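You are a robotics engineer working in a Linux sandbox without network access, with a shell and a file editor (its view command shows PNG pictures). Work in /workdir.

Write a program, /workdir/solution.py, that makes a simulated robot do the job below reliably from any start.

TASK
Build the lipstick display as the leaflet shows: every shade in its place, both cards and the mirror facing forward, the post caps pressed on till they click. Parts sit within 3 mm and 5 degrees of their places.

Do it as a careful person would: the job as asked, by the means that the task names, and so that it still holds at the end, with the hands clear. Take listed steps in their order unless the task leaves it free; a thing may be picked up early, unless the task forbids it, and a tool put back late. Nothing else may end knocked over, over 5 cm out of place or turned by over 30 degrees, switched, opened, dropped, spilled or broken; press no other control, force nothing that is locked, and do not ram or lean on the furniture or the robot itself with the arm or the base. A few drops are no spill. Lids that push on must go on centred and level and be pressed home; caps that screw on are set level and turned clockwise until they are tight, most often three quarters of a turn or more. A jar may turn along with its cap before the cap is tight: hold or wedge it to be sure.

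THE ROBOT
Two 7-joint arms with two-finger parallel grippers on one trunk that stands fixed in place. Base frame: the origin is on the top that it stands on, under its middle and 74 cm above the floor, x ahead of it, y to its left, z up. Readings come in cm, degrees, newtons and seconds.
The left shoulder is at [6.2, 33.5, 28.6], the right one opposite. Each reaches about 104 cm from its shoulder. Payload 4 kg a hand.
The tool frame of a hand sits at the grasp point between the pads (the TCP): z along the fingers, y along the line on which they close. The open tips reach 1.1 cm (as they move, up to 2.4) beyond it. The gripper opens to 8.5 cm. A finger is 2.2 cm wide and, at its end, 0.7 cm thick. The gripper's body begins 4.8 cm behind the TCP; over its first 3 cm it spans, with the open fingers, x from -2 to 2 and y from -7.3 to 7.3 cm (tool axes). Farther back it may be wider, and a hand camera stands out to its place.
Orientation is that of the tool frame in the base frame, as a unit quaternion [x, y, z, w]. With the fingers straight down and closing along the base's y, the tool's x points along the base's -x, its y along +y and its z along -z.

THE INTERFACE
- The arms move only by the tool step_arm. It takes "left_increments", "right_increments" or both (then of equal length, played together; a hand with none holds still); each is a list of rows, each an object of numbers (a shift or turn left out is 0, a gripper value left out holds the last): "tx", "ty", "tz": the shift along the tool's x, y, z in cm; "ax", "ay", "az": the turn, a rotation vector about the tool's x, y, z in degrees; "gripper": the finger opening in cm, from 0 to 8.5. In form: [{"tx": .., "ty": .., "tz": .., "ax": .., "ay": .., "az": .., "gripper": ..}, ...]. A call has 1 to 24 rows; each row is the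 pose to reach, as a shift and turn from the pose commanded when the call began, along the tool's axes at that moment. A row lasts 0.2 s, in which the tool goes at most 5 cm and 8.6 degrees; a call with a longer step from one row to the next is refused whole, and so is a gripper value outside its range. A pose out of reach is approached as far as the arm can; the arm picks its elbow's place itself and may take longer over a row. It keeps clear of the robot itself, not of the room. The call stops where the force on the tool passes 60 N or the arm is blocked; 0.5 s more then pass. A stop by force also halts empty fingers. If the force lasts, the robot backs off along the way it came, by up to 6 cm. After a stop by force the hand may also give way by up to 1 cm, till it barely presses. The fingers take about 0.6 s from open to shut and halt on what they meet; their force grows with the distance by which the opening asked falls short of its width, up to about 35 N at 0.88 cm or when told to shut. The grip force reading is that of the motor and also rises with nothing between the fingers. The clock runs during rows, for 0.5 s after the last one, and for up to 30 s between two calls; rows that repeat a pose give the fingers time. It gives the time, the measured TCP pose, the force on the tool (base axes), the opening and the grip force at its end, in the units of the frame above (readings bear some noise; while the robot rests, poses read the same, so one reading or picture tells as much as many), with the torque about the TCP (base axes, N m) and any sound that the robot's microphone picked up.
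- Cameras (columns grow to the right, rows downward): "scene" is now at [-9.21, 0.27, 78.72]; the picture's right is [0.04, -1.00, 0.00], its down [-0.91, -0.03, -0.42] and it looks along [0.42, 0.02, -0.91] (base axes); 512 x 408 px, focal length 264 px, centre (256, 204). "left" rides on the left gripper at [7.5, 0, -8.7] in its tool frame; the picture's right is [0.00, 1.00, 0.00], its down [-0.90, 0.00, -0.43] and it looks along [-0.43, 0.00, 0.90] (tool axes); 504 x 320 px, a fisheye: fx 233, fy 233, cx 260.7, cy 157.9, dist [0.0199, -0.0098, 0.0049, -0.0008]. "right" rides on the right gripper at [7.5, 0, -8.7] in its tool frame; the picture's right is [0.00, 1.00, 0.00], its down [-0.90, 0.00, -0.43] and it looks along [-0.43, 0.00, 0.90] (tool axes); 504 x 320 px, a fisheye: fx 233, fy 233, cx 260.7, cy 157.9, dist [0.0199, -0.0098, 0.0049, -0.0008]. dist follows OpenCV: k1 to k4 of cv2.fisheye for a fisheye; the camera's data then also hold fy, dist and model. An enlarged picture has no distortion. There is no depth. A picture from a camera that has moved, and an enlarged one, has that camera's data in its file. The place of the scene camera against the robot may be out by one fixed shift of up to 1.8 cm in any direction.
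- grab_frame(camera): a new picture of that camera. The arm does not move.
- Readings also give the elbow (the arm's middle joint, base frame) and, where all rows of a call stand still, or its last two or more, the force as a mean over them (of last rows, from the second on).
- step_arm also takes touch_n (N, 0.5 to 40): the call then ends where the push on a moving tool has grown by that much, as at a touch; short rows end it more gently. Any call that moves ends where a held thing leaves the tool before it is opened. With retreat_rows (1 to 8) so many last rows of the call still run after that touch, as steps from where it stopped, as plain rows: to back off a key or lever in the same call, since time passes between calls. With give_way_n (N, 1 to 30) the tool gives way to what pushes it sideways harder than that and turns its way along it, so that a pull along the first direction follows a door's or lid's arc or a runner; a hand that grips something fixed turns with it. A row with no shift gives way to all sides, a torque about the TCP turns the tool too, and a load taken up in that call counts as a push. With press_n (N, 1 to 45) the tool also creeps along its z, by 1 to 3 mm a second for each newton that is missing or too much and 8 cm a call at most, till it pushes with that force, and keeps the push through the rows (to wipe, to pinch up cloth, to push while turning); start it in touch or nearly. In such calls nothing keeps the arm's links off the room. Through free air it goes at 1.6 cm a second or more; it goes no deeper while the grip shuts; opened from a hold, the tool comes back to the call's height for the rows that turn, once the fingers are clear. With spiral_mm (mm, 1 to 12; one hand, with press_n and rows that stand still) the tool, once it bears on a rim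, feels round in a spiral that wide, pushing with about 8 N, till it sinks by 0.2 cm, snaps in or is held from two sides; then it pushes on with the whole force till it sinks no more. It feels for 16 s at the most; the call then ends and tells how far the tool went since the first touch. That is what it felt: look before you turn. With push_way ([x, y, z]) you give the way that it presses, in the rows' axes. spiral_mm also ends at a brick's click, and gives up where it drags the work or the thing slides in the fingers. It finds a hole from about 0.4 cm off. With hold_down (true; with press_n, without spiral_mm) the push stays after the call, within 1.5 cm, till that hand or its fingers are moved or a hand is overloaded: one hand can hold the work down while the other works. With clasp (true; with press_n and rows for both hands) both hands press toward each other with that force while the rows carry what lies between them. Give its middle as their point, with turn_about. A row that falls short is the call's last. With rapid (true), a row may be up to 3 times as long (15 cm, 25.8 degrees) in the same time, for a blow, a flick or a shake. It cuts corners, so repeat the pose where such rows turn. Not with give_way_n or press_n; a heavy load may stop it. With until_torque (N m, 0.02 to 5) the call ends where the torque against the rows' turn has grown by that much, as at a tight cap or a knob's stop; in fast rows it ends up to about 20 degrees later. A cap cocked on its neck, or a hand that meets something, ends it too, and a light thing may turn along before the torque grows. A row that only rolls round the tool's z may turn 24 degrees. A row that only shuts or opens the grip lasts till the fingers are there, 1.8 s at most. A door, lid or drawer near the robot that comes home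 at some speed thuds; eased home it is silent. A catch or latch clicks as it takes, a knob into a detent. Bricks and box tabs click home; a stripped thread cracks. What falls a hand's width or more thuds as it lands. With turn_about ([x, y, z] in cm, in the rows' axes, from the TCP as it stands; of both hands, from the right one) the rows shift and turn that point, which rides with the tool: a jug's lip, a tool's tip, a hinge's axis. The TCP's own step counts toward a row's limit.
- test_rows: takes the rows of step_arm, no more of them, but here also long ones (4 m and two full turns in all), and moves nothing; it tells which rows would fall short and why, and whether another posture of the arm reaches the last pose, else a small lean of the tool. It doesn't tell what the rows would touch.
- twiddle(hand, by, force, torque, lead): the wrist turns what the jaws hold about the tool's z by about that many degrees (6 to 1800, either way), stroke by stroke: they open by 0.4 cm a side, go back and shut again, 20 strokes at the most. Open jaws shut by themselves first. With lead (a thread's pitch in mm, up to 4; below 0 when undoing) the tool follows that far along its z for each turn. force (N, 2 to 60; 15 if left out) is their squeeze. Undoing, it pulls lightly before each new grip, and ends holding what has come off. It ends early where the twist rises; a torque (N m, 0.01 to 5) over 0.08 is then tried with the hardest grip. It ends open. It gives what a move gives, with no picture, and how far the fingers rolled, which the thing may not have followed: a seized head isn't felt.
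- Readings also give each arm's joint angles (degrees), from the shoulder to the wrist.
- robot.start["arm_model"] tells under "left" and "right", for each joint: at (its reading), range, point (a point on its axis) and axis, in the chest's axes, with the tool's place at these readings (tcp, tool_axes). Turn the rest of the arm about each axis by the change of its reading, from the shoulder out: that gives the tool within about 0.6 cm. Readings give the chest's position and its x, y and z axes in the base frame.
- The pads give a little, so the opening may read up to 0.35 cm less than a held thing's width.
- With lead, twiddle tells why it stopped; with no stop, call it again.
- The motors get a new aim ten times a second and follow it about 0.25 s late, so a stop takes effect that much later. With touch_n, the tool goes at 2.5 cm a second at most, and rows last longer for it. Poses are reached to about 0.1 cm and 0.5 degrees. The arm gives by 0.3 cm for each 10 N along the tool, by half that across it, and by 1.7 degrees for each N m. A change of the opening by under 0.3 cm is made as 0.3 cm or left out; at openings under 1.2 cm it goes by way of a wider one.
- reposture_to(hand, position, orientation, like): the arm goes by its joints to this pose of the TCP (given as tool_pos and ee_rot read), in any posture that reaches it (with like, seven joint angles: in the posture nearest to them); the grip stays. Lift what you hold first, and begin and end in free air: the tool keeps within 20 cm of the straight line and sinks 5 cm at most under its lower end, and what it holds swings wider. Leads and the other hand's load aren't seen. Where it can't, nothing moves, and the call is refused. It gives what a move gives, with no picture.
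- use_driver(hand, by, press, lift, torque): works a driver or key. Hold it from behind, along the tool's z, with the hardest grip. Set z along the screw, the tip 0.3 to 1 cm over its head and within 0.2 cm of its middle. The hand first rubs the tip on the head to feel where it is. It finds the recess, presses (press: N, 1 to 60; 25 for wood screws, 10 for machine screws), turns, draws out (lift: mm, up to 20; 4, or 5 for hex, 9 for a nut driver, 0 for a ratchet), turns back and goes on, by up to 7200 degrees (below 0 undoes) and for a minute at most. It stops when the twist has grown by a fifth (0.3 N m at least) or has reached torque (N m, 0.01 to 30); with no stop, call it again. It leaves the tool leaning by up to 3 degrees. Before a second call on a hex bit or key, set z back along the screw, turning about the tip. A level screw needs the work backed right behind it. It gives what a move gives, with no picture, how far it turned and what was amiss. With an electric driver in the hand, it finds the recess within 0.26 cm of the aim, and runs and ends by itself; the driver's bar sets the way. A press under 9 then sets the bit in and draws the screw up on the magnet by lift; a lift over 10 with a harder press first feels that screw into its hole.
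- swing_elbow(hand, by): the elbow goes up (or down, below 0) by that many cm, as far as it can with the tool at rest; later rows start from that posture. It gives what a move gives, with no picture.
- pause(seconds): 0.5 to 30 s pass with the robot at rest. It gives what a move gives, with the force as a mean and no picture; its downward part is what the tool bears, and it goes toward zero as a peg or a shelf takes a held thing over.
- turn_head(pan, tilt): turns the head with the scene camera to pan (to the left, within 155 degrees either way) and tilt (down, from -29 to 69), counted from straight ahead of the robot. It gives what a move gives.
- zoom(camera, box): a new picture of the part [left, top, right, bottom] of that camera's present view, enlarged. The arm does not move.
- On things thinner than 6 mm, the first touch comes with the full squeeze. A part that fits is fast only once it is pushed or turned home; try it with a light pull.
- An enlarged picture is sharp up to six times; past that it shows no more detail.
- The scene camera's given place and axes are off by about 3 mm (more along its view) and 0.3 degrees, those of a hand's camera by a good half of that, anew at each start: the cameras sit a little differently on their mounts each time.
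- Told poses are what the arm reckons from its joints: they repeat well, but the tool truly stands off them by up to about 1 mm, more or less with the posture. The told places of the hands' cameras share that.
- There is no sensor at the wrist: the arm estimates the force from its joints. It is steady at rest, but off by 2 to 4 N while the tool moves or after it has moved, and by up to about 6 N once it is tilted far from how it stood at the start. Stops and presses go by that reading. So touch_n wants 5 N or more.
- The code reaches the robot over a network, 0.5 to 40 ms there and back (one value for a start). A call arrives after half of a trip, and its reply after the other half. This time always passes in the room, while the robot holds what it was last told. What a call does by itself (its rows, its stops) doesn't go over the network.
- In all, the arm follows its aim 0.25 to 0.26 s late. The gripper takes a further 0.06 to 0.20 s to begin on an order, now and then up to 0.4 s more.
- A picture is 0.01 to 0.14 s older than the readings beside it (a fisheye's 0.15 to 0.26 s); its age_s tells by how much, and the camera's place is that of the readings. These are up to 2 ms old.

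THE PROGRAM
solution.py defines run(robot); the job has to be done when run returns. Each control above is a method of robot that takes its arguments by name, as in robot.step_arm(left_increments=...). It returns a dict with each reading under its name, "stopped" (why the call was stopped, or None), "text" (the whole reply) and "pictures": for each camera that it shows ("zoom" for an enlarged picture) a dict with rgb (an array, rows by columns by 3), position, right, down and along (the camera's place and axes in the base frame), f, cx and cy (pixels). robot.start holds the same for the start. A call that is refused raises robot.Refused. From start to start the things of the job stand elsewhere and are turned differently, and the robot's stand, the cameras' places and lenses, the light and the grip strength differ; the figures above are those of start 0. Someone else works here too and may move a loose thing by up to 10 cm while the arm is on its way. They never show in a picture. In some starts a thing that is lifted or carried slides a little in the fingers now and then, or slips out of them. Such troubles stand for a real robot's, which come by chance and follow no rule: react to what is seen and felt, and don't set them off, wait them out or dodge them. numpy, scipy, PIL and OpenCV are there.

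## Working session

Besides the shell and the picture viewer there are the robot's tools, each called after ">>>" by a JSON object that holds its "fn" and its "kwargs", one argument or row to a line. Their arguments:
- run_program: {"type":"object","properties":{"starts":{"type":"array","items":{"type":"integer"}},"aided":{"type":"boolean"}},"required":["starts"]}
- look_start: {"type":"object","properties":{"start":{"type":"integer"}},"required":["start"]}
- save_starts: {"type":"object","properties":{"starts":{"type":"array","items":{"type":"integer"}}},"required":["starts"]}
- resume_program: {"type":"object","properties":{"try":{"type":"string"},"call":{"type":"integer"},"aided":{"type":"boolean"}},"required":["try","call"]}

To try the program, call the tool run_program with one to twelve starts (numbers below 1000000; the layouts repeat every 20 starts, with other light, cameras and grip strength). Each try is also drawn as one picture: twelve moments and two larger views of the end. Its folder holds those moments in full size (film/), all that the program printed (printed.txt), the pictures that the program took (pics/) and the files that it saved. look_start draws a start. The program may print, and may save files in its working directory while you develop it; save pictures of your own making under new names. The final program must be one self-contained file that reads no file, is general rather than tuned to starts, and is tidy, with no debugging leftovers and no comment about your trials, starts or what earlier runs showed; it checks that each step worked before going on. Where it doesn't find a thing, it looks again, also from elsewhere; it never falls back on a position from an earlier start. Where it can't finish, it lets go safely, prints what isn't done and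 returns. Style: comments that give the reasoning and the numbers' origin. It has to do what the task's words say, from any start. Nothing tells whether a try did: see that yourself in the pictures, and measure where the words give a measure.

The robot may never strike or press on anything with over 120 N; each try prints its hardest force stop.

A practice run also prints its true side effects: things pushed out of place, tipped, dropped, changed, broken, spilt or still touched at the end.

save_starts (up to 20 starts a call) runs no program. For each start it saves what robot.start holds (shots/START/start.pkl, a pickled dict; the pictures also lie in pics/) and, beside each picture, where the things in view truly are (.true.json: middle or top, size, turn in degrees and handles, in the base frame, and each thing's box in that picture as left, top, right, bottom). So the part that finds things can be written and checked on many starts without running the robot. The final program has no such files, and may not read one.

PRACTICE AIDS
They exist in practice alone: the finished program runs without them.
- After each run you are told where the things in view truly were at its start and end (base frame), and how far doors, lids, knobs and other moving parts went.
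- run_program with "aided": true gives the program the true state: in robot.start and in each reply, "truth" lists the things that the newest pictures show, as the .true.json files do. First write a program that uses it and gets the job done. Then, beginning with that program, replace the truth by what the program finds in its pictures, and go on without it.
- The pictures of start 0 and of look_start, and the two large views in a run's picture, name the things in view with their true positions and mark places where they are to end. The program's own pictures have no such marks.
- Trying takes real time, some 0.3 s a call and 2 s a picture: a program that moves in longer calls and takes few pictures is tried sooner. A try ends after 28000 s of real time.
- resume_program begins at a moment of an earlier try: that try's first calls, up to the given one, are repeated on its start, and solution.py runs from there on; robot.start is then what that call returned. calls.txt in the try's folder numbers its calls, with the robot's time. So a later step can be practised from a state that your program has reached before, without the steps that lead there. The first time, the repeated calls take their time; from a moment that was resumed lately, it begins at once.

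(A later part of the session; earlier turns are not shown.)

```bash
cd /workdir; wc -l src/*.py dev/*.py; cat src/a_head.py src/b_view.py
```

```text
   107 src/a_head.py
    82 src/b_view.py
   189 src/c_arm.py
   103 src/d_shapes.py
   281 src/e_parts.py
   123 src/f_fit.py
   150 src/g_search.py
   134 src/h_plan.py
   329 src/i_scene.py
   243 src/j_handler.py
   131 src/k_job.py
     9 dev/bad1.py
    19 dev/bad2.py
    93 dev/base.py
    44 dev/bundle.py
    57 dev/cal1.py
    14 dev/card1.py
     1 dev/cfg.py
    10 dev/col1.py
    27 dev/col2.py
    35 dev/collect.py
    14 dev/det1.py
    14 dev/det2.py
    27 dev/det3.py
    59 dev/dry.py
    29 dev/dry2.py
   176 dev/e1.py
   161 dev/e2.py
     9 dev/ed.py
    41 dev/exp_drop.py
    19 dev/exp_post.py
    30 dev/exp_slip.py
    14 dev/fk.py
    15 dev/gaps.py
    16 dev/idt.py
    22 dev/inject.py
    14 dev/leaf1.py
    13 dev/ly1.py
    19 dev/ly2.py
    25 dev/ly3.py
    22 dev/ly4.py
     7 dev/ly5.py
    21 dev/ly6.py
    30 dev/ly7.py
    17 dev/meas1.py
    42 dev/meas2.py
    34 dev/meas3.py
    39 dev/measure_run.py
    14 dev/mont.py
    24 dev/nov1.py
    27 dev/nov2.py
    20 dev/nov3.py
    16 dev/rec.py
    11 dev/slips.py
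   109 dev/spy.py
    17 dev/sum.py
    43 dev/sv.py
    27 dev/sweeps.py
     8 dev/t1.py
    30 dev/t2.py
    21 dev/t3.py
    14 dev/t4.py
    10 dev/t5.py
     7 dev/t6.py
    31 dev/t_plan.py
    26 dev/tools.py
    20 dev/v1.py
    14 dev/vf.py
  3599 total
"""Builds the lipstick display in the order of its leaflet.

Lengths are in cm, angles in degrees, forces in newtons; places are in the robot's base frame unless said otherwise.
"""
import itertools
from dataclasses import dataclass
from functools import cached_property, lru_cache, partial

import cv2
import numpy as np
from scipy.optimize import least_squares, linear_sum_assignment
from scipy.spatial.transform import Rotation

UP = np.array([0.0, 0.0, 1.0])


class Trouble(Exception):
    """A step did not work; the text says what was seen or felt."""


class Lost(Trouble):
    """A thing is not where it should be; the haunts are poses at or near which it may have come to rest."""

    def __init__(self, text, *haunts):
        super().__init__(text)
        self.haunts = haunts


# ---------------------------------------------------------------------------------------------------------------------
# Poses, as 4 x 4 matrices
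# ---------------------------------------------------------------------------------------------------------------------

def pose(place=(0, 0, 0), axes=None):
    result = np.eye(4)
    result[:3, 3] = place
    if axes is not None:
        result[:3, :3] = axes
    return result


def shift(x=0.0, y=0.0, z=0.0):
    return pose((x, y, z))


def turn(x=0.0, y=0.0, z=0.0):
    """The turn by the rotation vector (x, y, z)."""
    return pose(axes=cv2.Rodrigues(np.radians([float(x), float(y), float(z)]))[0])


def turn_of(frame):
    return Rotation.from_matrix(frame[:3, :3]).as_rotvec(degrees=True)


def inverse(frame):
    return pose(-frame[:3, :3].T @ frame[:3, 3], frame[:3, :3].T)


def carry(frame, points):
    return np.asarray(points, float) @ frame[:3, :3].T + frame[:3, 3]


def yaw_of(frame):
    """The heading of a frame, told by its y axis: that one stays level when a hand pitches."""
    return np.degrees(np.arctan2(-frame[0, 1], frame[1, 1]))


def bearing_of(way):
    return np.degrees(np.arctan2(way[1], way[0]))


def tilt_of(frame):
    return np.degrees(np.arccos(np.clip(frame[2, 2], -1, 1)))


def wrap(angle, period=360.0):
    return (angle + period / 2) % period - period / 2


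def norm(vectors):
    return np.sqrt(np.einsum("...i,...i", vectors, vectors))


def cross(a, b):
    """For two single vectors, this is ten times as quick as numpy's."""
    return np.array([a[1] * b[2] - a[2] * b[1], a[2] * b[0] - a[0] * b[2], a[0] * b[1] - a[1] * b[0]])


def unit(vectors):
    return vectors / np.maximum(norm(vectors), 1e-9)[..., None]


def fingers_down(yaw=0.0, pitch=0.0):
    """A hand's turn. At yaw 0 its camera is on the robot's side; with pitch above 0 it leans to its camera's side."""
    return turn(z=yaw) @ turn(y=180 - pitch)


def rows_apart(start, end, step=4.0):
    """How many rows of step cm and 8 degrees lie between two poses; the robot takes up to 5 cm and 8.6 degrees."""
    return max(norm(end[:3, 3] - start[:3, 3]) / step, norm(turn_of(inverse(start) @ end)) / 8)


def between(start, end, share):
    """The pose that lies this share of the straight way from start to end."""
    result = start @ turn(*turn_of(inverse(start) @ end) * share)
    result[:3, 3] = start[:3, 3] + (end[:3, 3] - start[:3, 3]) * share
    return result



# ---------------------------------------------------------------------------------------------------------------------
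# Pictures
# ---------------------------------------------------------------------------------------------------------------------

# The hand camera in the tool frame, from the robot's description; its axes are the picture's right, down and along.
CAMERA_MOUNT = pose((7.5, 0, -8.7), np.array([[0, -0.9028, -0.43], [1, 0, 0], [0, -0.43, 0.9028]]))


def camera_pose(picture):
    """The camera's pose as a picture tells it, with the rounded axes made square again."""
    left, _, right = np.linalg.svd(np.array([picture["right"], picture["down"], picture["along"]], float).T)
    return pose(picture["position"], left @ right)


def fisheye_pixels(lens, points):
    """Where points, given in the camera's frame, lie in the plain picture of a hand camera."""
    aside = np.hypot(points[:, 0], points[:, 1]) + 1e-9
    angle = np.arctan2(aside, points[:, 2])
    radius = lens["f"] * angle * (1 + sum(k * angle ** (2 * i + 2) for i, k in enumerate(lens.get("dist", ()))))
    return points[:, :2] * (radius / aside)[:, None] + (lens["cx"], lens["cy"])


def sample(image, pixels):
    """The image's values at a table (rows by columns by 2) of pixels."""
    return cv2.remap(image, pixels.astype(np.float32), None, cv2.INTER_LINEAR, borderMode=cv2.BORDER_REPLICATE)


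class View:
    """An enlarged picture (these have no distortion) with the poses of its camera and of the hand."""

    def __init__(self, picture, camera, hand, opening):
        self.rgb = np.asarray(picture["rgb"], np.uint8)
        self.focal = picture["f"]
        # Pixel centres lie at half numbers in the camera's data and at whole ones in an array.
        self.middle = np.array([picture["cx"], picture["cy"]]) - 0.5
        self.camera, self.hand, self.opening = camera, hand, opening
        self.likenesses = {}

    @property
    def eye(self):
        return self.camera[:3, 3]

    @cached_property
    def smooth(self):
        """The picture with less grain, and with its dark parts stretched so that edges show on the black base."""
        return cv2.GaussianBlur(np.sqrt(self.rgb.astype(np.float32) + 5), (0, 0), 1.0)

    @cached_property
    def grain(self):
        """The slope from which on a change in the smooth picture is more likely an edge than grain or shade."""
        return 0.06 + 2 * np.median(norm(np.diff(self.smooth[::4], axis=1)))

    @cached_property
    def fingers(self):
        return placed(finger_solids(self.opening), self.hand, 0.1)

    @cached_property
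    def weight(self):
        """How much each pixel counts: the steeper it looks down the more, and not at all where a finger is."""
        rays = np.dstack([*(np.indices(self.rgb.shape[:2])[::-1] - self.middle[:, None, None]) / self.focal,
                          np.ones(self.rgb.shape[:2])])
        return np.clip(-unit(rays) @ self.camera[2, :3], 0, 1).astype(np.float32) ** 2 * self.beside(self.fingers)

    def beside(self, solids):
        """For each pixel 0 if one of the solids covers it, else 1."""
        mask = np.ones(self.rgb.shape[:2], np.float32)
        for solid in solids:
            corners = solid.skin(100 if solid.shape == "box" else solid.half[0] / 2)
            corners = corners[carry(inverse(self.camera), corners)[:, 2] > 1]
            if len(corners):
                cv2.fillConvexPoly(mask, cv2.convexHull(self.pixels(corners).astype(np.int32)), 0)
        return mask

    def pixels(self, points, camera=None):
        camera = self.camera if camera is None else camera
        local = (np.asarray(points, float) - camera[:3, 3]) @ camera[:3, :3]
        return self.middle + self.focal * local[..., :2] / np.maximum(local[..., 2:], 1e-3)

    def holds(self, pixels, border=2):
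        return np.all((pixels >= border) & (pixels < np.array(self.rgb.shape[1::-1]) - 1 - border), axis=-1)
```

```bash
cd /workdir; cat src/c_arm.py src/d_shapes.py
```

```text
# ---------------------------------------------------------------------------------------------------------------------
# An arm
# ---------------------------------------------------------------------------------------------------------------------

WIDE = 8.5
TOUCH = 6       # the force reading wanders by up to 4 N
ROW_KEYS = ("tx", "ty", "tz", "ax", "ay", "az")
ROWS_A_CALL = 24
# Link lengths, from the joint axes in arm_model.
UPPER_ARM, FOREARM, WRIST_TO_TCP = 42.08, 31.43, 30.95
REACH = UPPER_ARM + FOREARM - 3.5       # nearer to straight, the elbow has to move fast
FOLDED = 24.3                           # from shoulder to wrist at the elbow's limit of 145 degrees


def wrist_of(hand):
    return hand[:3, 3] - WRIST_TO_TCP * hand[:3, 2]


class Arm:
    """Moves one hand by poses in the base frame and takes its pictures."""

    def __init__(self, robot, side):
        self.robot, self.side = robot, side
        self.lens = robot.start["pictures"][side]
        model = robot.start["arm_model"][side]
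        self.shoulder = np.array(robot.start["chest position"]) + (*model["point"][0][:2], model["point"][1][2])
        self.sign = 1 if side == "left" else -1
        self.mount = CAMERA_MOUNT       # where the camera truly sits; calibrate() finds it
        self.offset = np.zeros(3)       # from the places that this arm tells to the frame that both arms share
        self.bias = np.zeros(3)         # from the told TCP to the TCP that the told camera place stands for
        self.clicks = 0                 # how many clicks were heard while it moved
        self.note(robot.start)
        self.aim = self.pose            # the commanded pose: rows run along its axes

    def note(self, reply):
        self.reply = reply
        self.clicks += reply["text"].count("snap")
        self.told = pose(self.reading("tool_pos"), Rotation.from_quat(self.reading("ee_rot")).as_matrix())
        return reply

    def reading(self, name):
        return np.array(self.reply[f"{self.side}_{name}"], float)

    @property
    def pose(self):
        return shift(*self.offset + self.bias) @ self.told

    @property
    def width(self):
        return float(self.reading("grip_width"))

    def call(self, name, **arguments):
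        try:
            return getattr(self.robot, name)(**arguments)
        except self.robot.Refused as refusal:
            raise Trouble(f"{name} was refused: {refusal}") from None

    def rest(self, seconds=0.5):
        return self.note(self.call("pause", seconds=seconds))

    def rows(self, poses, start, grip=None):
        """Rows that take the hand from start through the poses. They count from the commanded pose, so the small gap
        between that and the measured pose is made up for."""
        result, turned = [], np.zeros(3)
        for goal in poses:
            short = turn_of(inverse(start) @ goal)      # past half a turn, the long way round is the one that is meant
            turned = min((short + laps * 360 * unit(short) for laps in (0, -1, 1)), key=lambda way: norm(way - turned))
            numbers = np.r_[self.aim[:3, :3].T @ (goal[:3, 3] - start[:3, 3]), turned]
            result.append(dict(zip(ROW_KEYS, map(float, numbers)), **({} if grip is None else {"gripper": grip})))
        return result

    def follow(self, way, step=4.0, grip=None, **options):
        """Runs straight from pose to pose in rows of at most step cm; returns why it ended early, or None."""
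        start, poses = self.pose, []
        for last, goal in zip([start] + list(way), way):
            count = max(int(np.ceil(rows_apart(last, goal, step) - 1e-6)), 1)
            poses += [between(last, goal, (i + 1) / count) for i in range(count)]
        for first in range(0, len(poses), ROWS_A_CALL):
            batch = poses[first:first + ROWS_A_CALL]
            rows = self.rows(batch, start, grip)
            self.note(self.call("step_arm", **{f"{self.side}_increments": rows}, **options))
            self.aim = self.aim @ inverse(start) @ batch[-1]
            if norm(turn_of(inverse(self.aim) @ self.pose)) > 1.0:      # twice what the arm's accuracy explains
                self.aim = self.pose
            if "out of reach" in self.reply["text"]:
                return "out of reach"
            if self.reply["stopped"]:
                return self.reply["stopped"]
            start = batch[-1]
        return None

    def touch(self, goal, step=0.1, force=TOUCH):
        """Goes toward the goal till it meets something; tells whether it did."""
        return "force" in (self.follow([goal], step=step, touch_n=force) or "")

    def squeeze(self, opening):
        self.follow([self.pose], grip=opening)

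    def press(self, force, rows=8, **options):
        """Pushes straight down with this force for some rows of 0.2 s."""
        still = {f"{self.side}_increments": [{"tx": 0.0}] * rows}
        self.note(self.call("step_arm", **still, press_n=force, push_way=list(map(float, -UP @ self.aim[:3, :3])), **options))

    def reaches(self, way):
        """Whether the robot says that the hand can pass through these poses from where it stands."""
        way = [self.pose] + list(way)
        while len(way) > ROWS_A_CALL + 1:       # the poses that lie closest together are left out first
            del way[1 + np.argmin([rows_apart(*pair) for pair in zip(way, way[2:])])]
        try:
            answer = self.call("test_rows", **{f"{self.side}_increments": self.rows(way[1:], way[0])})
        except Trouble:     # too many turns in all
            return False
        return "fall short" not in answer["text"]

    def raise_elbow(self):
        """With the upper arm upright, the first and third joint share an axis and drift apart in a swing. Past a
        quarter turn that would flip the shoulder, so it is undone early, which hardly moves the hand."""
        self.note(self.call("swing_elbow", hand=self.side, by=10))
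        joints, hand = self.reading("joint angles"), self.pose
        if abs(joints[2]) > 30:
            if abs(joints[2]) > 90:     # to flip back, the hand swings wide
                self.follow([shift(z=np.clip(self.headroom(hand), 0, 25)) @ hand], step=2.5)
            first = -self.sign * bearing_of(wrist_of(hand) - self.shoulder)
            like = first, joints[1] * np.cos(np.radians(joints[2])), 0, joints[3], 0, joints[5], joints[6]
            self.note(self.call("reposture_to", hand=self.side, position=self.reading("tool_pos").tolist(),
                                orientation=self.reading("ee_rot").tolist(), like=list(map(float, like))))
            self.aim = self.pose

    def headroom(self, hand):
        """How far the hand can rise from this pose before the arm is nearly straight."""
        to_wrist = wrist_of(hand) - self.shoulder
        return np.sqrt(max((REACH - 0.5) ** 2 - norm(to_wrist[:2]) ** 2, 0)) - to_wrist[2]

    def wrist_turn(self, hand):
        """How far the last joint stands from the middle of its range with the elbow up; None if out of reach."""
        to_wrist = wrist_of(hand) - self.shoulder
        reach = norm(to_wrist)
        # The first joint ends 5 degrees short of straight back, so the wrist has to keep 12 degrees from there.
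        if not FOLDED + 0.5 < reach < REACH or norm(to_wrist[:2]) < 10 or abs(bearing_of(to_wrist)) > 168:
            return None
        along, aside = unit(to_wrist), unit(cross(UP, to_wrist))
        cosine = (UPPER_ARM ** 2 + reach ** 2 - FOREARM ** 2) / (2 * UPPER_ARM * reach)
        forearm = unit(to_wrist - UPPER_ARM * (cosine * along + np.sqrt(1 - cosine ** 2) * cross(along, aside)))
        hinge = cross(forearm, hand[:3, 2])
        # A wrist that is nearly straight has to spin for a small lean, and it bends by 117 degrees at the most.
        if hinge @ aside < 0.15 or forearm @ hand[:3, 2] < np.cos(np.radians(110)):
            return None
        return np.degrees(np.arctan2(hinge @ hand[:3, 0], -hinge @ hand[:3, 1]))

    def swing(self, start, goal):
        """Poses that lead round the shoulder from start to goal and keep the first and last joint in range."""
        def polar(hand, wrist_turn):
            place, first_joint = hand[:3, 3] - self.shoulder, bearing_of(wrist_of(hand) - self.shoulder)
            bearing, yaw = first_joint, first_joint + 180 + wrist_turn
            bearing, yaw = bearing + wrap(bearing_of(place) - bearing), yaw + wrap(yaw_of(hand) - yaw)
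            return np.r_[bearing, norm(place[:2]), hand[2, 3], yaw, turn_of(inverse(fingers_down(yaw)) @ hand)]

        here = norm(start[:2, 3] - self.pose[:2, 3]) < 1 and norm(turn_of(inverse(start) @ self.pose)) < 5
        first = polar(start, -self.sign * self.reading("joint angles")[6] if here else self.wrist_turn(start) or 0)
        change = polar(goal, self.wrist_turn(goal) or 0) - first
        length = norm([np.radians(change[0]) * (first[1] + max(change[1], 0)), change[1], change[2]])
        count = int(max(length / 3.8, norm(change[3:]) / 7.5)) + 1
        return [shift(*self.shoulder[:2]) @ turn(z=bearing) @ shift(radius, 0, z) @ fingers_down(yaw - bearing) @ turn(*lean)
                for bearing, radius, z, yaw, *lean in first + np.outer(np.arange(1, count + 1) / count, change)]

    def look(self, points):
        """An enlarged picture that holds the points, as far as the camera sees them."""
        pixels = fisheye_pixels(self.lens, carry(inverse(self.pose @ self.mount), points))
        low, high = pixels.min(0), pixels.max(0)
        return self.zoom(*low, *high)

    def look_round(self):
        """Two enlarged pictures that together show what lies under and beside the camera."""
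        return [self.zoom(80, 2, 272, 192), self.zoom(249, 2, 441, 192)]

    def zoom(self, *box):
        size = np.array(self.lens["rgb"].shape[1::-1])
        low, high = np.clip(box[:2], 0, size), np.clip(box[2:], 0, size)
        half = np.maximum(high - low, size[0] / 6) / 2      # more than six times shows no more detail
        middle = np.clip((low + high) / 2, half, size - half)
        box = [int(round(edge)) for edge in (*middle - half, *middle + half)]
        picture = self.call("zoom", camera=self.side, box=box)["pictures"]["zoom"]
        # The camera's data have more digits than the tool's reading, so the hand's pose is taken from them.
        told = camera_pose(picture) @ inverse(CAMERA_MOUNT)
        self.bias = told[:3, 3] - self.told[:3, 3]
        self.told[:3, :3] = told[:3, :3]
        return View(picture, self.pose @ self.mount, self.pose, self.width)



# ---------------------------------------------------------------------------------------------------------------------
# Shapes: every thing is a few boxes, drums and balls. They serve both to find it in a picture and to keep clear of it.
# ---------------------------------------------------------------------------------------------------------------------

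@dataclass
class Solid:
    shape: str              # "box", "drum" or "ball"; one of no height is a mere outline, such as the rim of a hole
    frame: np.ndarray       # its middle and axes in the frame of its thing
    half: np.ndarray
    sharp: bool = True      # whether its edges are known well enough to go by
    bevel: float = 0.0      # the radius to which a box's edges are rounded

    def gaps(self, points):
        """How far the points lie outside it (below 0: inside)."""
        local = np.abs(carry(inverse(self.frame), points))
        if self.shape == "ball":
            return norm(local) - self.half[0]
        over = local - self.half
        if self.shape == "drum":
            over = np.stack([norm(local[..., :2]) - self.half[0], over[..., 2]], -1)
        return norm(np.maximum(over, 0)) + np.minimum(over.max(-1), 0)

    def hides(self, points, eye):
        """Which points it hides from the eye. It is taken a little thinner, so that it does not hide its own edges."""
        half = self.half - 0.04 - 0.3 * self.bevel
        if half.min() <= 0:
            return np.zeros(len(points), bool)
        start = carry(inverse(self.frame), points)
        way = carry(inverse(self.frame), eye) - start + 1e-9
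        ends = np.sort([(-half - start) / way, (half - start) / way], axis=0)
        enter, leave = ends[0].max(-1), ends[1].min(-1)
        if self.shape != "box":
            axes = slice(0, 3 if self.shape == "ball" else 2)
            square = (way[:, axes] ** 2).sum(-1)
            middle = -(start * way)[:, axes].sum(-1) / square
            chord = middle ** 2 - ((start[:, axes] ** 2).sum(-1) - half[0] ** 2) / square
            chord = np.sign(chord) * np.sqrt(np.abs(chord))
            enter, leave = np.maximum(enter, middle - chord), np.minimum(leave, middle + chord)
        return np.maximum(enter, 0) < np.minimum(leave, 1)

    def edges(self, eye):
        """Points on the edges that face the eye, and the direction of the edge at each."""
        eye, half, axes, found = carry(inverse(self.frame), eye), self.half, np.eye(3), []

        def line(middle, axis):
            reach = max(half[axis] - 0.15, half[axis] / 3)      # corners are rounded off
            steps = np.linspace(-reach, reach, 8 if reach < 3 else 16)
            found.append((middle + steps[:, None] * axes[axis], np.tile(axes[axis], (len(steps), 1))))

        angles = np.radians(np.arange(0, 360, 12))
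        ring = np.c_[np.cos(angles), np.sin(angles), 0 * angles]
        levels = (1, -1) if half[2] else (1,)
        if self.shape == "box":
            for axis in range(3 if half[2] else 2):
                one, two = (other for other in range(3) if other != axis)
                for a, b in itertools.product((1, -1), levels if two == 2 else (1, -1)):
                    faces = int(a * eye[one] > half[one]) + int(b * eye[two] > half[two])
                    outward = a * axes[one] + b * axes[two]
                    core = outward * (half - self.bevel)
                    if faces == 1:      # an outline lies where the line of sight grazes the rounding
                        graze = np.cross(axes[axis], eye - core)
                        outward = graze * np.sign(graze @ outward)
                    if faces:
                        line(core + self.bevel * unit(outward), axis)
        elif self.shape == "drum":
            for level in levels:
                seen = (ring @ eye > half[0]) | (level * eye[2] > half[2])
                found.append((half[0] * ring[seen] + level * half[2] * UP, np.cross(UP, ring[seen])))
            if half[2] and norm(eye[:2]) > half[0]:
                for side in (1, -1):
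                    angle = np.arctan2(eye[1], eye[0]) + side * np.arccos(half[0] / norm(eye[:2]))
                    line(half[0] * np.array([np.cos(angle), np.sin(angle), 0]), 2)
        else:
            toward, share = unit(eye), half[0] / norm(eye)
            across = unit(np.cross(toward, (0.6, 0.8, 0)))
            ring = ring @ np.array([across, np.cross(toward, across), toward])
            found.append((half[0] * (share * toward + np.sqrt(1 - share ** 2) * ring), np.cross(toward, ring)))
        points, ways = (np.vstack([np.zeros((0, 3))] + [pair[i] for pair in found]) for i in (0, 1))
        return carry(self.frame, points), ways @ self.frame[:3, :3].T

    def skin(self, spacing):
        """Points all over its surface."""
        steps = [np.linspace(-1, 1, int(np.ceil(2 * half / spacing)) + 1 + (self.shape != "box")) for half in self.half]
        grid = np.array(list(itertools.product(*steps)))
        grid = grid[np.abs(grid).max(-1) == 1]
        if self.shape != "box":
            axes = slice(0, 3 if self.shape == "ball" else 2)
            grid[:, axes] = unit(grid[:, axes]) * np.abs(grid[:, axes]).max(-1, keepdims=True)
        return carry(self.frame, grid * self.half)


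def box(depth, width, low, high, x=0.0, y=0.0, sharp=True, bevel=0.0):
    return Solid("box", shift(x, y, (low + high) / 2), np.array([depth, width, high - low]) / 2, sharp, bevel)


def drum(diameter, low, high, x=0.0, y=0.0, sharp=True):
    return Solid("drum", shift(x, y, (low + high) / 2), np.array([diameter, diameter, high - low]) / 2, sharp)


def placed(solids, frame, grown=0.0):
    return [Solid(solid.shape, frame @ solid.frame, solid.half + grown, solid.sharp, solid.bevel) for solid in solids]
```

```bash
cd /workdir; cat src/e_parts.py src/f_fit.py
```

```text
def finger_reach(opening):
    """How far the fingertips reach beyond the TCP: they swing on links of 5.75 cm, from 1.1 cm when open to 2.4."""
    return np.sqrt(5.75 ** 2 - (3.7 - (8.54 - opening) / 2) ** 2) - 3.3


@lru_cache
def finger_solids(opening):
    """The fingers and the body between them in the tool frame, as measured in pictures that the other hand took."""
    tip, inner = finger_reach(opening), opening / 2
    solids = [box(3.8, 8.4, -9.7, -4.8)]
    for side in (1, -1):
        solids += [box(2.2, 0.7, tip - 0.7, tip, y=side * (inner + 0.35)),
                   box(2.2, 1.35, tip - 4.4, tip - 0.7, y=side * (inner + 0.675)),
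                   box(2.8, 2.4, tip - 5.6, tip - 4.3, y=side * (inner + 1.5))]
        # Each finger's two links, as bars between their joints.
        for depth, *joints in ((2.8, (inner + 2.4, tip - 5.1), (6.05, -7.3)),
                               (3.8, (inner + 0.7, tip - 4.6), (1.3, -6.7))):
            start, end = (np.array([0, side * y, z]) for y, z in joints)
            lean = np.degrees(np.arctan2(start[1] - end[1], end[2] - start[2]))
            solids.append(Solid("box", shift(*(start + end) / 2) @ turn(x=lean),
                                np.array([depth / 2, 0.6, norm(end - start) / 2 + 0.45])))
    return solids


@lru_cache
def hand_solids(opening):
    """The fingers, the wrist, a counterweight and the two cameras."""
    return finger_solids(opening) + [drum(7.5, -13, -9.7), drum(9.2, -31, -13), box(2.5, 2.6, -12, -8, x=-4.25),
                                     box(6.1, 2.6, -12.5, -9, x=6.75), box(4.1, 9.2, -18, -13, x=5.75)]


# ---------------------------------------------------------------------------------------------------------------------
# The things of the job, as measured in enlarged pictures. A thing's frame lies at the middle of its foot, with z up
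# and its face toward -x.
# ---------------------------------------------------------------------------------------------------------------------

# Red, green and blue as shares of those of the bare table.
COLOURS = {"red": (0.99, 0.30, 0.32), "orange": (1.2, 0.57, 0.46), "pink": (1.18, 0.74, 0.95),
           "purple": (0.5, 0.33, 0.48), "beige": (1.03, 0.76, 0.64), "brown": (0.56, 0.39, 0.34),
           "gold": (1.1, 0.92, 0.55), "rose": (1.11, 0.92, 0.96), "wood": (0.72, 0.6, 0.45)}
# The shades from left to right, as the leaflet's view from above shows them.
LIPSTICK_SHADES = ("red", "orange", "pink", "purple", "beige", "brown")
GLOSS_SHADES = ("pink", "orange", "red", "purple")

BASE_TOP, SOCKET_TOP, RACK_TOP, RACK_FLOOR = 2.6, 3.8, 2.3, 0.5
RINGS = [(-4.2, 9 - 3.6 * i) for i in range(6)]
SOCKETS = [(6.2, 11.5), (6.2, -11.5)]
RISER_PLACE, POT_PLACE, MIRROR_PLACE, STRIP_PLACE = (1, 0), (0, 12.8), (0, -12.8), (-7.3, 0)
RISER_HOLES = [(0, 6 - 4 * i) for i in range(4)]
RACK_PLACES = [(0, 8.5), (0, 2.5), (0, -7), (4.3, 0), (-4.3, 0)]     # the posts, mirror, header card and shade strip
RISER_TOP, POST_TOP, HEADER_HEIGHT, CAP_TOP = 4.4, 16.0, 7.0, 2.3
FLOOR, GROOVE, PEG, HOLE = 0.8, 7.2, 0.8, 1.8
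QUARTERS = (0, 90, 180, 270)


@dataclass
class Patch:
    """Points of a thing that show a colour, or with wanted=False points beside it that show any other."""
    colour: str
    points: np.ndarray
    wanted: bool = True


@dataclass
class Grasp:
    hand: np.ndarray        # the tool's pose in the thing's frame
    width: float
    cost: float


@dataclass(eq=False)
class Thing:
    name: str
    solids: list
    patches: list = ()
    grasps: list = ()
    period: float = 360.0       # the turn about z after which it has the same shape; 0 if it is round
    slack: tuple = (1.3, 4)     # how much sliding and swinging between the pads to look for in a picture
    sides: list = ((90, 0),)    # how else it can rest: tipped by the first angle, after a turn about z by the second
    tells: list = ()            # patches that tell its ends, sides or shade apart however it rests
    low_grasps: list = ()       # the grasps for when it lies
    marks: list = ()            # outlines that tell its sides apart
    pose: np.ndarray = None     # None while it is held or lost
    haunts: tuple = ()          # where to look first once it is lost

    @cached_property
    def skin(self):
        spacing = 0.5 if max(solid.half.max() for solid in self.solids) < 20 else 1.5
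        return np.vstack([solid.skin(spacing) for solid in self.solids if solid.half.all()])

    @cached_property
    def corners(self):
        return lattice(*zip(self.skin.min(0), self.skin.max(0)))

    @cached_property
    def middle(self):
        return self.corners.mean(0)

    @cached_property
    def size(self):
        return np.ptp(self.corners, axis=0)

    @property
    def fallen(self):
        return lies(self.pose)

    def stances(self):
        """How it can stand with its middle over the origin."""
        step = 15 if self.period == 90 else 5
        return [turn(z=yaw) for yaw in np.arange(-self.period / 2, self.period / 2, step)] or [np.eye(4)]

    def resting(self, sides, step):
        """How it can rest on these sides with its middle over the origin."""
        frames = [turn(y=tilt) @ turn(z=roll) @ shift(*-self.middle) for tilt, roll in sides]
        frames = [shift(z=-carry(frame, self.skin)[:, 2].min()) @ frame for frame in frames]
        return [turn(z=yaw) @ frame for frame in frames
                for yaw in np.arange(0, 360 if self.period or abs(frame[2, 2]) < 0.5 else 1, step)]

    def spins(self):
        """The turns that make no difference to how it is held or placed."""
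        return [turn(z=yaw) for yaw in range(0, 360, {0: 15, 180: 180}.get(self.period, 360))]


def lies(frame):
    return tilt_of(frame) > 45


def circle(radius, z, x=0.0, y=0.0, count=12):
    angles = np.arange(count) * 2 * np.pi / count
    return np.c_[x + radius * np.cos(angles), y + radius * np.sin(angles), np.full(count, z)]


def lattice(xs, ys, zs):
    return np.array(list(itertools.product(xs, ys, zs)), float)


def grasps(width, yaws, heights, pitches=(0, 10, -10, 20, -20, 30, -30, 40, 50), offset=0.0):
    """Grasps from above with the fingertips at one of the heights (the first holds best), upright or leaning about
    the middle of the pads' last 1.8 cm. offset moves the hand along the thing toward its camera's side."""
    return sorted((Grasp(shift(z=height + 0.9) @ turn(z=yaw) @ shift(x=-offset) @ fingers_down(0, pitch)
                         @ shift(z=0.9 - finger_reach(width)), width, abs(pitch) / 15 + 0.5 * rank)
                   for yaw in yaws for rank, height in enumerate(heights) for pitch in pitches),
                  key=lambda grasp: grasp.cost)


def low_grasps(width, yaws, height, thickness=None, length=None):
    """Grasps for a lying thing. The leaning ones share the quarter turn between taking it and setting it upright; the
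    others, across it or from end to end, only get it out of a tight place. Lying or standing, the corners of the
    fingertips, 1.1 cm from their middle, stay 0.2 cm over the table."""
    result = []
    for yaw, pitch in itertools.product(yaws, (45, -45, 60, -60, -70, 90, -90, 120, -120)):
        sine, cosine = np.abs([np.sin(np.radians(pitch)), np.cos(np.radians(pitch))])
        past_axis = min(((thickness or width) / 2 - 0.2 - 1.1 * cosine) / sine, 0.9)
        middle = max(height, 0.2 + 1.1 * sine + past_axis * cosine) if abs(pitch) < 90 else height
        hand = shift(z=middle) @ fingers_down(yaw, pitch) @ shift(z=past_axis - finger_reach(width))
        result.append(Grasp(hand, width, 0))
    for yaw, roll in itertools.product(yaws, (90, -90)) if length else ():
        hand = shift(z=length / 2) @ fingers_down(yaw, 90) @ turn(z=roll)
        result.append(Grasp(hand @ shift(z=width / 2 - 0.3 - finger_reach(length)), length, 1))
    return result


def lipstick(shade):
    """A tube with a chamfered top; the four outlines are the edges of its gold band and its label."""
    solids = [drum(2.08, 0.1, 7.04), drum(1.93, 7.04, 7.2, sharp=False), drum(1.78, 7.2, 7.2)]
    top = [Patch(shade, circle(0.35, 7.2, count=6)), Patch(shade, circle(0.8, 7.2)),
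           Patch(shade, circle(1.45, 7.2), False), Patch(shade, circle(2.2, 7.2), False),
           Patch("gold", circle(0.85, 7.8), False)]
    tells = [Patch(shade, np.vstack([circle(1.04, z) for z in (1, 2, 5.5, 6.5)] + [circle(0.5, 7.2)])),
             Patch("gold", circle(1.04, 3.12, count=24))]
    return Thing(f"{shade} lipstick", solids + [drum(2.08, z, z) for z in (2.96, 3.27, 3.55, 4.65)], top,
                 grasps(2.1, [0], (5.0, 5.7)), 0, tells=tells, low_grasps=low_grasps(2.1, [0], 4.8, length=7.2))


def gloss(shade):
    solids = [box(1.9, 1.9, 0, 5.28, bevel=0.18), box(1.9, 1.9, 5.2, 7.8, bevel=0.18), drum(1.4, 7.8, 7.8)]
    top = [Patch(shade, circle(0.35, 7.8, count=6)), Patch("gold", lattice((-0.7, 0.7), (-0.7, 0.7), [7.8])),
           Patch(shade, circle(1.1, 7.8), False)]
    tells = [Patch(shade, np.vstack([circle(0.95, z, count=4) for z in (0.5, 1.3, 2.1)] + [circle(0.35, 7.8)])),
             Patch("gold", np.vstack([circle(0.95, z, count=4) for z in (5.7, 6.5, 7.3)] + [circle(1, 7.8, count=8)]))]
    return Thing(f"{shade} gloss", solids, top, grasps(1.9, QUARTERS, (5.7, 6.3)), 90,
                 tells=tells, low_grasps=low_grasps(1.9, (0, 180), 6.2, length=7.8))


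def cap():
    solids = [drum(2.4, 0, 1.1, sharp=False), drum(2.4, 0, 0), Solid("ball", shift(z=1.1), np.full(3, 1.2))]
    top = [Patch("dark", circle(0.7, 1.3, count=8)), Patch("bare", circle(2.2, 1.3)),
           Patch("dark", circle(2.2, 1.3), False)]
    return Thing("post cap", solids, top, grasps(2.4, [0], [0.25], [0]) + grasps(2.4, [0], [0.65], (20, -20, 30, 40, 50)),
                 0, (1.0, 0), ((90, 0), (180, 0)), low_grasps=low_grasps(2.4, [0], 0.7, length=CAP_TOP))


def pot():
    solids = [drum(3.62, 0, 5.4), drum(3.3, 5.4, 5.4), drum(2.9, 5.4, 6.8, sharp=False)]
    top = [Patch("speckled", circle(0.4, 6.0, count=6)), Patch("speckled", circle(1.0, 6.0)),
           Patch("bare", circle(2.6, 5.3)), Patch("speckled", circle(2.9, 5.3), False),
           Patch("tinted", circle(1.0, 6.0), False)]
    return Thing("wand pot", solids, top, grasps(3.6, [0], (3.0, 3.6)), 0,
                 tells=[Patch("speckled", circle(1.45, 6.0))], low_grasps=low_grasps(3.6, [0], 3.6))


def riser():
    holes = [y for _, y in RISER_HOLES]
    return Thing("gloss riser", [box(4, 17, 0, RISER_TOP)] + [box(2.04, 2.04, RISER_TOP, RISER_TOP, y=y) for y in holes],
                 [Patch("rose", lattice([x], range(-8, 9, 2), [RISER_TOP])) for x in (-1.5, 1.5)] +
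                 [Patch("rose", lattice((-1, 0, 1), [y], [RISER_TOP])) for y in (-7.8, 0, 7.8)] +
                 [Patch("rose", lattice((-0.5, 0.5), holes, [RISER_TOP]), False),
                  Patch("rose", lattice((-2.6, 2.6), range(-8, 9, 2), [RISER_TOP]), False)],
                 grasps(4.0, (90, 270), [2.7]), 180, sides=((90, 0), (90, 90), (90, 270), (180, 0)))


def post():
    """Its groove is on its -y side."""
    solids = [box(2, 2.41, 0, POST_TOP, bevel=0.16), drum(0.69, POST_TOP, 16.7), drum(0.56, 16.78, 16.78),
              box(0.5, 0.66, POST_TOP, POST_TOP, y=-0.86)]
    top = [Patch("gold", lattice((-0.6, 0.6), (-0.7, 0, 0.7), [POST_TOP])), Patch("gold", circle(2.0, POST_TOP), False)]
    groove = Solid("box", shift(0, -1.205, POST_TOP - GROOVE / 2) @ turn(x=90), np.array([0.25, GROOVE / 2, 0]))
    return Thing("post", solids, top, grasps(2.0, (90, 270), [13.0]), sides=[(90, roll) for roll in QUARTERS], marks=[groove],
                 low_grasps=low_grasps(2.4, (0, 180), 10, 2.0) + low_grasps(2.0, (90, 270), 10, 2.4))


def card(name, length, height, overlap):
    """The hand's camera sees a held card edge-on. With the card's end 1 cm beyond the camera, the end of its top edge
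    stands out as one clean outline; its height and slope do not show."""
    return Thing(name, [box(0.3, length, 0, height)], slack=(0, 0),
                 grasps=grasps(0.3, (90, 270), [height - overlap], (0, -5, -10, -20), length / 2 - 8.5) +
                 grasps(0.3, (90, 270), [height - overlap], [8], length / 2 - 9.1))


def mirror():
    """Stem and back are rose. The hand's camera sees only the rim of a held mirror, the same however it has swung."""
    disc = Solid("drum", shift(z=9.2) @ turn(y=90), np.array([2.97, 2.97, 0.4]))
    return Thing("mirror", [box(0.8, 1.38, 0, 6.3), disc], slack=(1.3, 0),
                 grasps=grasps(0.8, (90, 270), (9.3, 10.0), (0, 10, 20, 30, 40, -10, -20, -30)),
                 sides=((90, 0), (90, 180)), low_grasps=low_grasps(1.38, (0, 180), 3.5, 0.8),
                 tells=[Patch("rose", lattice([0.4 * side], (-1.5, 0, 1.5), (7.7, 9.2, 10.7)), side > 0) for side in (1, -1)])


def base():
    solids = [box(17, 32, 0, BASE_TOP), box(4.16, 17.16, BASE_TOP, BASE_TOP, *RISER_PLACE),
              box(0.42, 21.8, BASE_TOP, BASE_TOP, *STRIP_PLACE), drum(3.76, BASE_TOP, BASE_TOP, *POT_PLACE),
              box(0.9, 1.5, BASE_TOP, BASE_TOP, *MIRROR_PLACE)]
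    solids += [drum(diameter, BASE_TOP, BASE_TOP, *place) for place in RINGS for diameter in (2.96, 2.38)]
    for place in SOCKETS:
        solids += [box(3.32, 3.72, BASE_TOP, SOCKET_TOP, *place), box(2.12, 2.52, SOCKET_TOP, SOCKET_TOP, *place)]
    rings = np.vstack([circle(1.34, BASE_TOP, *place) for place in RINGS])
    beyond = np.vstack([circle(1.34, BASE_TOP, -4.2, y) for y in (12.6, -12.6)])
    return Thing("base", solids, [Patch("tinted", rings[i:i + 24]) for i in (0, 24, 48)] +
                 [Patch("tinted", np.vstack([circle(0.6, BASE_TOP, *place, 4) for place in RINGS]), False),
                  Patch("tinted", beyond, False),
                  Patch("dark", lattice((-8, -6.4, -2, 4, 7.5), (-15, -7.2, 0, 7.2, 15), [BASE_TOP]))])


def rack():
    beside = [lattice((-7, 7), range(-12, 13, 4), [RACK_TOP]), lattice(range(-4, 5, 2), (-14, 14), [RACK_TOP])]
    return Thing("rack", [box(11, 25, 0, RACK_TOP)],
                 [Patch("wood", lattice((-5, -2.5, 2.5, 5), ys, [RACK_TOP])) for ys in ((-12, -11), (-4, 4), (11, 12))]
                 + [Patch("wood", np.vstack(beside), False)])


def leaflet():
    """An A3 sheet on a stand, leaning back by 30 degrees. The black view from above, low on its right, marks it."""
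    def on_sheet(ys, zs):
        return carry(turn(y=30), lattice([0], ys, zs))

    across = (-19, -16, -13.4, -11, -7.8)
    return Thing("leaflet", placed([box(2.4, 44, -1, 30.7, x=0.4)], turn(y=30)),
                 [Patch("dark", on_sheet(across, (1.75, 7.5))), Patch("dark", on_sheet((-18.8, -7.8), (2.9, 4.6, 6.35))),
                  Patch("dark", on_sheet((-3, -1, 1, 3), (2.3, 2.9))),
                  Patch("dark", on_sheet((-20.3, -6.2), (1.75, 4.6, 7.5)), False),
                  Patch("dark", on_sheet(across, (0.6, 10.4)), False)])


def robot_body(arms):
    """The arms' columns and the mast of the head, with 0.5 cm to spare."""
    columns = [drum(width, low, high, *arm.shoulder[:2]) for arm in arms
               for width, low, high in ((10.4, 0, 19), (14, 19, 36))]
    pole = Solid("drum", shift(-7.5, 0, 41.5) @ turn(y=-13.4), np.array([2.5, 2.5, 33]))
    return Thing("robot", columns + [drum(11, 0, 4.5), box(19, 6, 0, 11, x=-2), pole], pose=np.eye(4))


# ---------------------------------------------------------------------------------------------------------------------
# Fitting a shape to the edges in pictures
# ---------------------------------------------------------------------------------------------------------------------

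def moved(frame, change):
    """The frame after a small change: a shift (first three numbers) and a turn along its own axes."""
    return frame @ shift(*change[:3]) @ turn(*change[3:])


class Edges:
    """The edges of a shape that one view should show, and how sharply the picture changes to either side of them."""
    STEP = 0.5      # pixels between two samples across an edge

    def __init__(self, view, solids, frame, reach, screens=()):
        eye = carry(inverse(frame), view.eye)
        points, ways = map(np.vstack, zip(*(solid.edges(eye) for solid in solids if solid.sharp)))
        world = carry(frame, points)
        pixels = view.pixels(world)
        along = view.pixels(carry(frame, points + 0.01 * ways)) - pixels
        scale = view.focal / norm(world - view.eye)     # pixels in a cm
        keep = view.holds(pixels, 6) & (norm(along) > 0.002 * scale)        # an edge seen end-on tells nothing
        for solid in placed(solids, frame) + view.fingers + list(screens):
            keep[keep] = ~solid.hides(world[keep], view.eye)
        self.view, self.points, self.pixels, self.scale = view, points[keep], pixels[keep], scale[keep]
        along = unit(along[keep])
        self.across = along[:, ::-1] * (1, -1)
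        half = int(reach * scale.mean() / self.STEP) + 6
        self.steps = np.arange(-half, half + 1) * self.STEP
        self.slope = np.zeros((len(self.points), len(self.steps)))
        if len(self.points):
            spots = self.pixels[:, None] + self.steps[:, None] * self.across[:, None]
            profile = np.mean([sample(view.smooth, spots + tap * along[:, None]) for tap in (-3, -1.5, 0, 1.5, 3)], 0)
            self.slope[:, 1:-1] = norm(profile[:, 2:] - profile[:, :-2])
        # Weak and strong edges count nearly alike: gloss makes some very strong, and shade hides others.
        crest = cv2.dilate(self.slope, np.ones((1, 3))) == self.slope if len(self.points) else False
        self.crests = np.where(crest, self.slope ** 2 / (self.slope ** 2 + view.grain ** 2), 0)

    def offsets(self, frame, camera=None):
        """How far across themselves the edges move in the picture when the shape takes this pose."""
        return ((self.view.pixels(carry(frame, self.points), camera) - self.pixels) * self.across).sum(-1)

    def match(self, frame, window):
        """Takes for each point the best edge within about window cm of where this pose puts it."""
        spread = np.maximum(window * self.scale, 1.2)[:, None]
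        worth = self.crests * np.exp(-0.5 * ((self.steps - self.offsets(frame)[:, None]) / spread) ** 2)
        rows, best = np.arange(len(worth)), np.clip(worth.argmax(1), 1, len(self.steps) - 2)
        before, at, after = (self.slope[rows, best + i] for i in (-1, 0, 1))
        vertex = np.clip((after - before) / (2 * np.maximum(2 * at - before - after, 1e-9)), -1, 1)
        self.found, self.worth = self.steps[best] + self.STEP * vertex, worth[rows, best]

    def misses(self, frame, camera=None):
        """The matched edges' distances from the shape at this pose, in cm."""
        return (self.offsets(frame, camera) - self.found) / self.scale * np.sqrt(self.worth)


def fit(solids, frame, views, reach, screens=()):
    """The pose near frame at which the solids' edges lie best on those of the views, and the share of edges found.

    reach tells for each shift and turn along the frame's axes how far off the pose may be; 0 holds it fixed."""
    reach, first = np.array(reach, float), frame
    free = np.flatnonzero(reach)

    def changed(numbers):
        change = np.zeros(6)
        change[free] = numbers
        return moved(first, change)

    size = max(norm(solid.frame[:3, 3]) + norm(solid.half) for solid in solids)
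    span = min(norm(reach[:3]) + np.radians(norm(reach[3:])) * size, 1.5)
    seen = [edges for edges in (Edges(view, solids, frame, span, screens) for view in views) if len(edges.points)]
    if not seen:
        return frame, 0.0
    # First a search over the whole reach, with the edges' motion taken as linear, in rounds that narrow it down.
    rates = [np.array([edges.offsets(changed(step * 0.1)) * 10 for step in np.diag(reach[free])]) for edges in seen]
    count = max(int(6000 ** (1 / len(free))) // 2, 2)
    grid = np.array(list(itertools.product(np.linspace(-1, 1, 2 * min(count, 15) + 1), repeat=len(free))))
    numbers = np.zeros(len(free))
    for share in (1, 0.3):
        trials, score = numbers + share * grid, 0
        for edges, rate in zip(seen, rates):
            blur = max(share * np.abs(rate).max(0).mean() / count / edges.STEP / 2, 2)
            worth = cv2.GaussianBlur(edges.crests, (0, 1), blur) * blur
            spots = np.clip((trials @ rate - edges.steps[0]) / edges.STEP + 0.5, 0, len(edges.steps) - 1).astype(int)
            score = score + worth[np.arange(len(worth)), spots].sum(1)
        numbers = trials[np.argmax(score * (1 - 0.03 * (trials ** 2).sum(1)))]
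    numbers = numbers * reach[free]
    for window in (0.06, 0.04, 0.03):
        frame = changed(numbers)
        seen = [edges for edges in (Edges(view, solids, frame, 0.2, screens) for view in views) if len(edges.points)]
        if not seen:
            return first, 0.0
        for edges in seen:
            edges.match(frame, window)
        numbers = least_squares(
            lambda x: np.concatenate([edges.misses(changed(x)) for edges in seen] + [0.02 * x / reach[free]]),
            numbers, loss="soft_l1", f_scale=0.015, x_scale=reach[free]).x
    return changed(numbers), float(np.concatenate([edges.worth for edges in seen]).mean())


def support(solids, frame, views, screens):
    """How many more of the solids' edges the views bear out than not."""
    seen = [edges for edges in (Edges(view, solids, frame, 0.2, screens) for view in views) if len(edges.points)]
    for edges in seen:
        edges.match(frame, 0.04)
    return sum((2 * edges.worth - 1).sum() for edges in seen)


def fit_outline(solids, frame, views):
    """For a small dark thing on the table: the pose within 0.8 cm at which its outline covers the dark, and how well."""
    cell, margin, total = 0.05, 16, 0
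    steps = np.arange(-60, 61) * cell
    middle = carry(frame, solids[-1].frame[:3, 3])
    for view in views:
        behind = middle + (middle - view.eye) * middle[2] / (view.eye[2] - middle[2])
        ground = (behind + lattice(steps, steps, [0])).reshape(len(steps), -1, 3)
        inner = ground[margin:-margin, margin:-margin]
        hidden = np.any([solid.hides(inner.reshape(-1, 3), view.eye) for solid in placed(solids, frame)], axis=0)
        total += cv2.matchTemplate(-sample(view.smooth, view.pixels(ground)).sum(-1),
                                   hidden.reshape(inner.shape[:2]).astype(np.float32), cv2.TM_CCOEFF_NORMED)
    best = np.unravel_index(total.argmax(), total.shape)
    return shift(*(np.array(best) - margin) * cell) @ frame, float(total.max()) / len(views)
```

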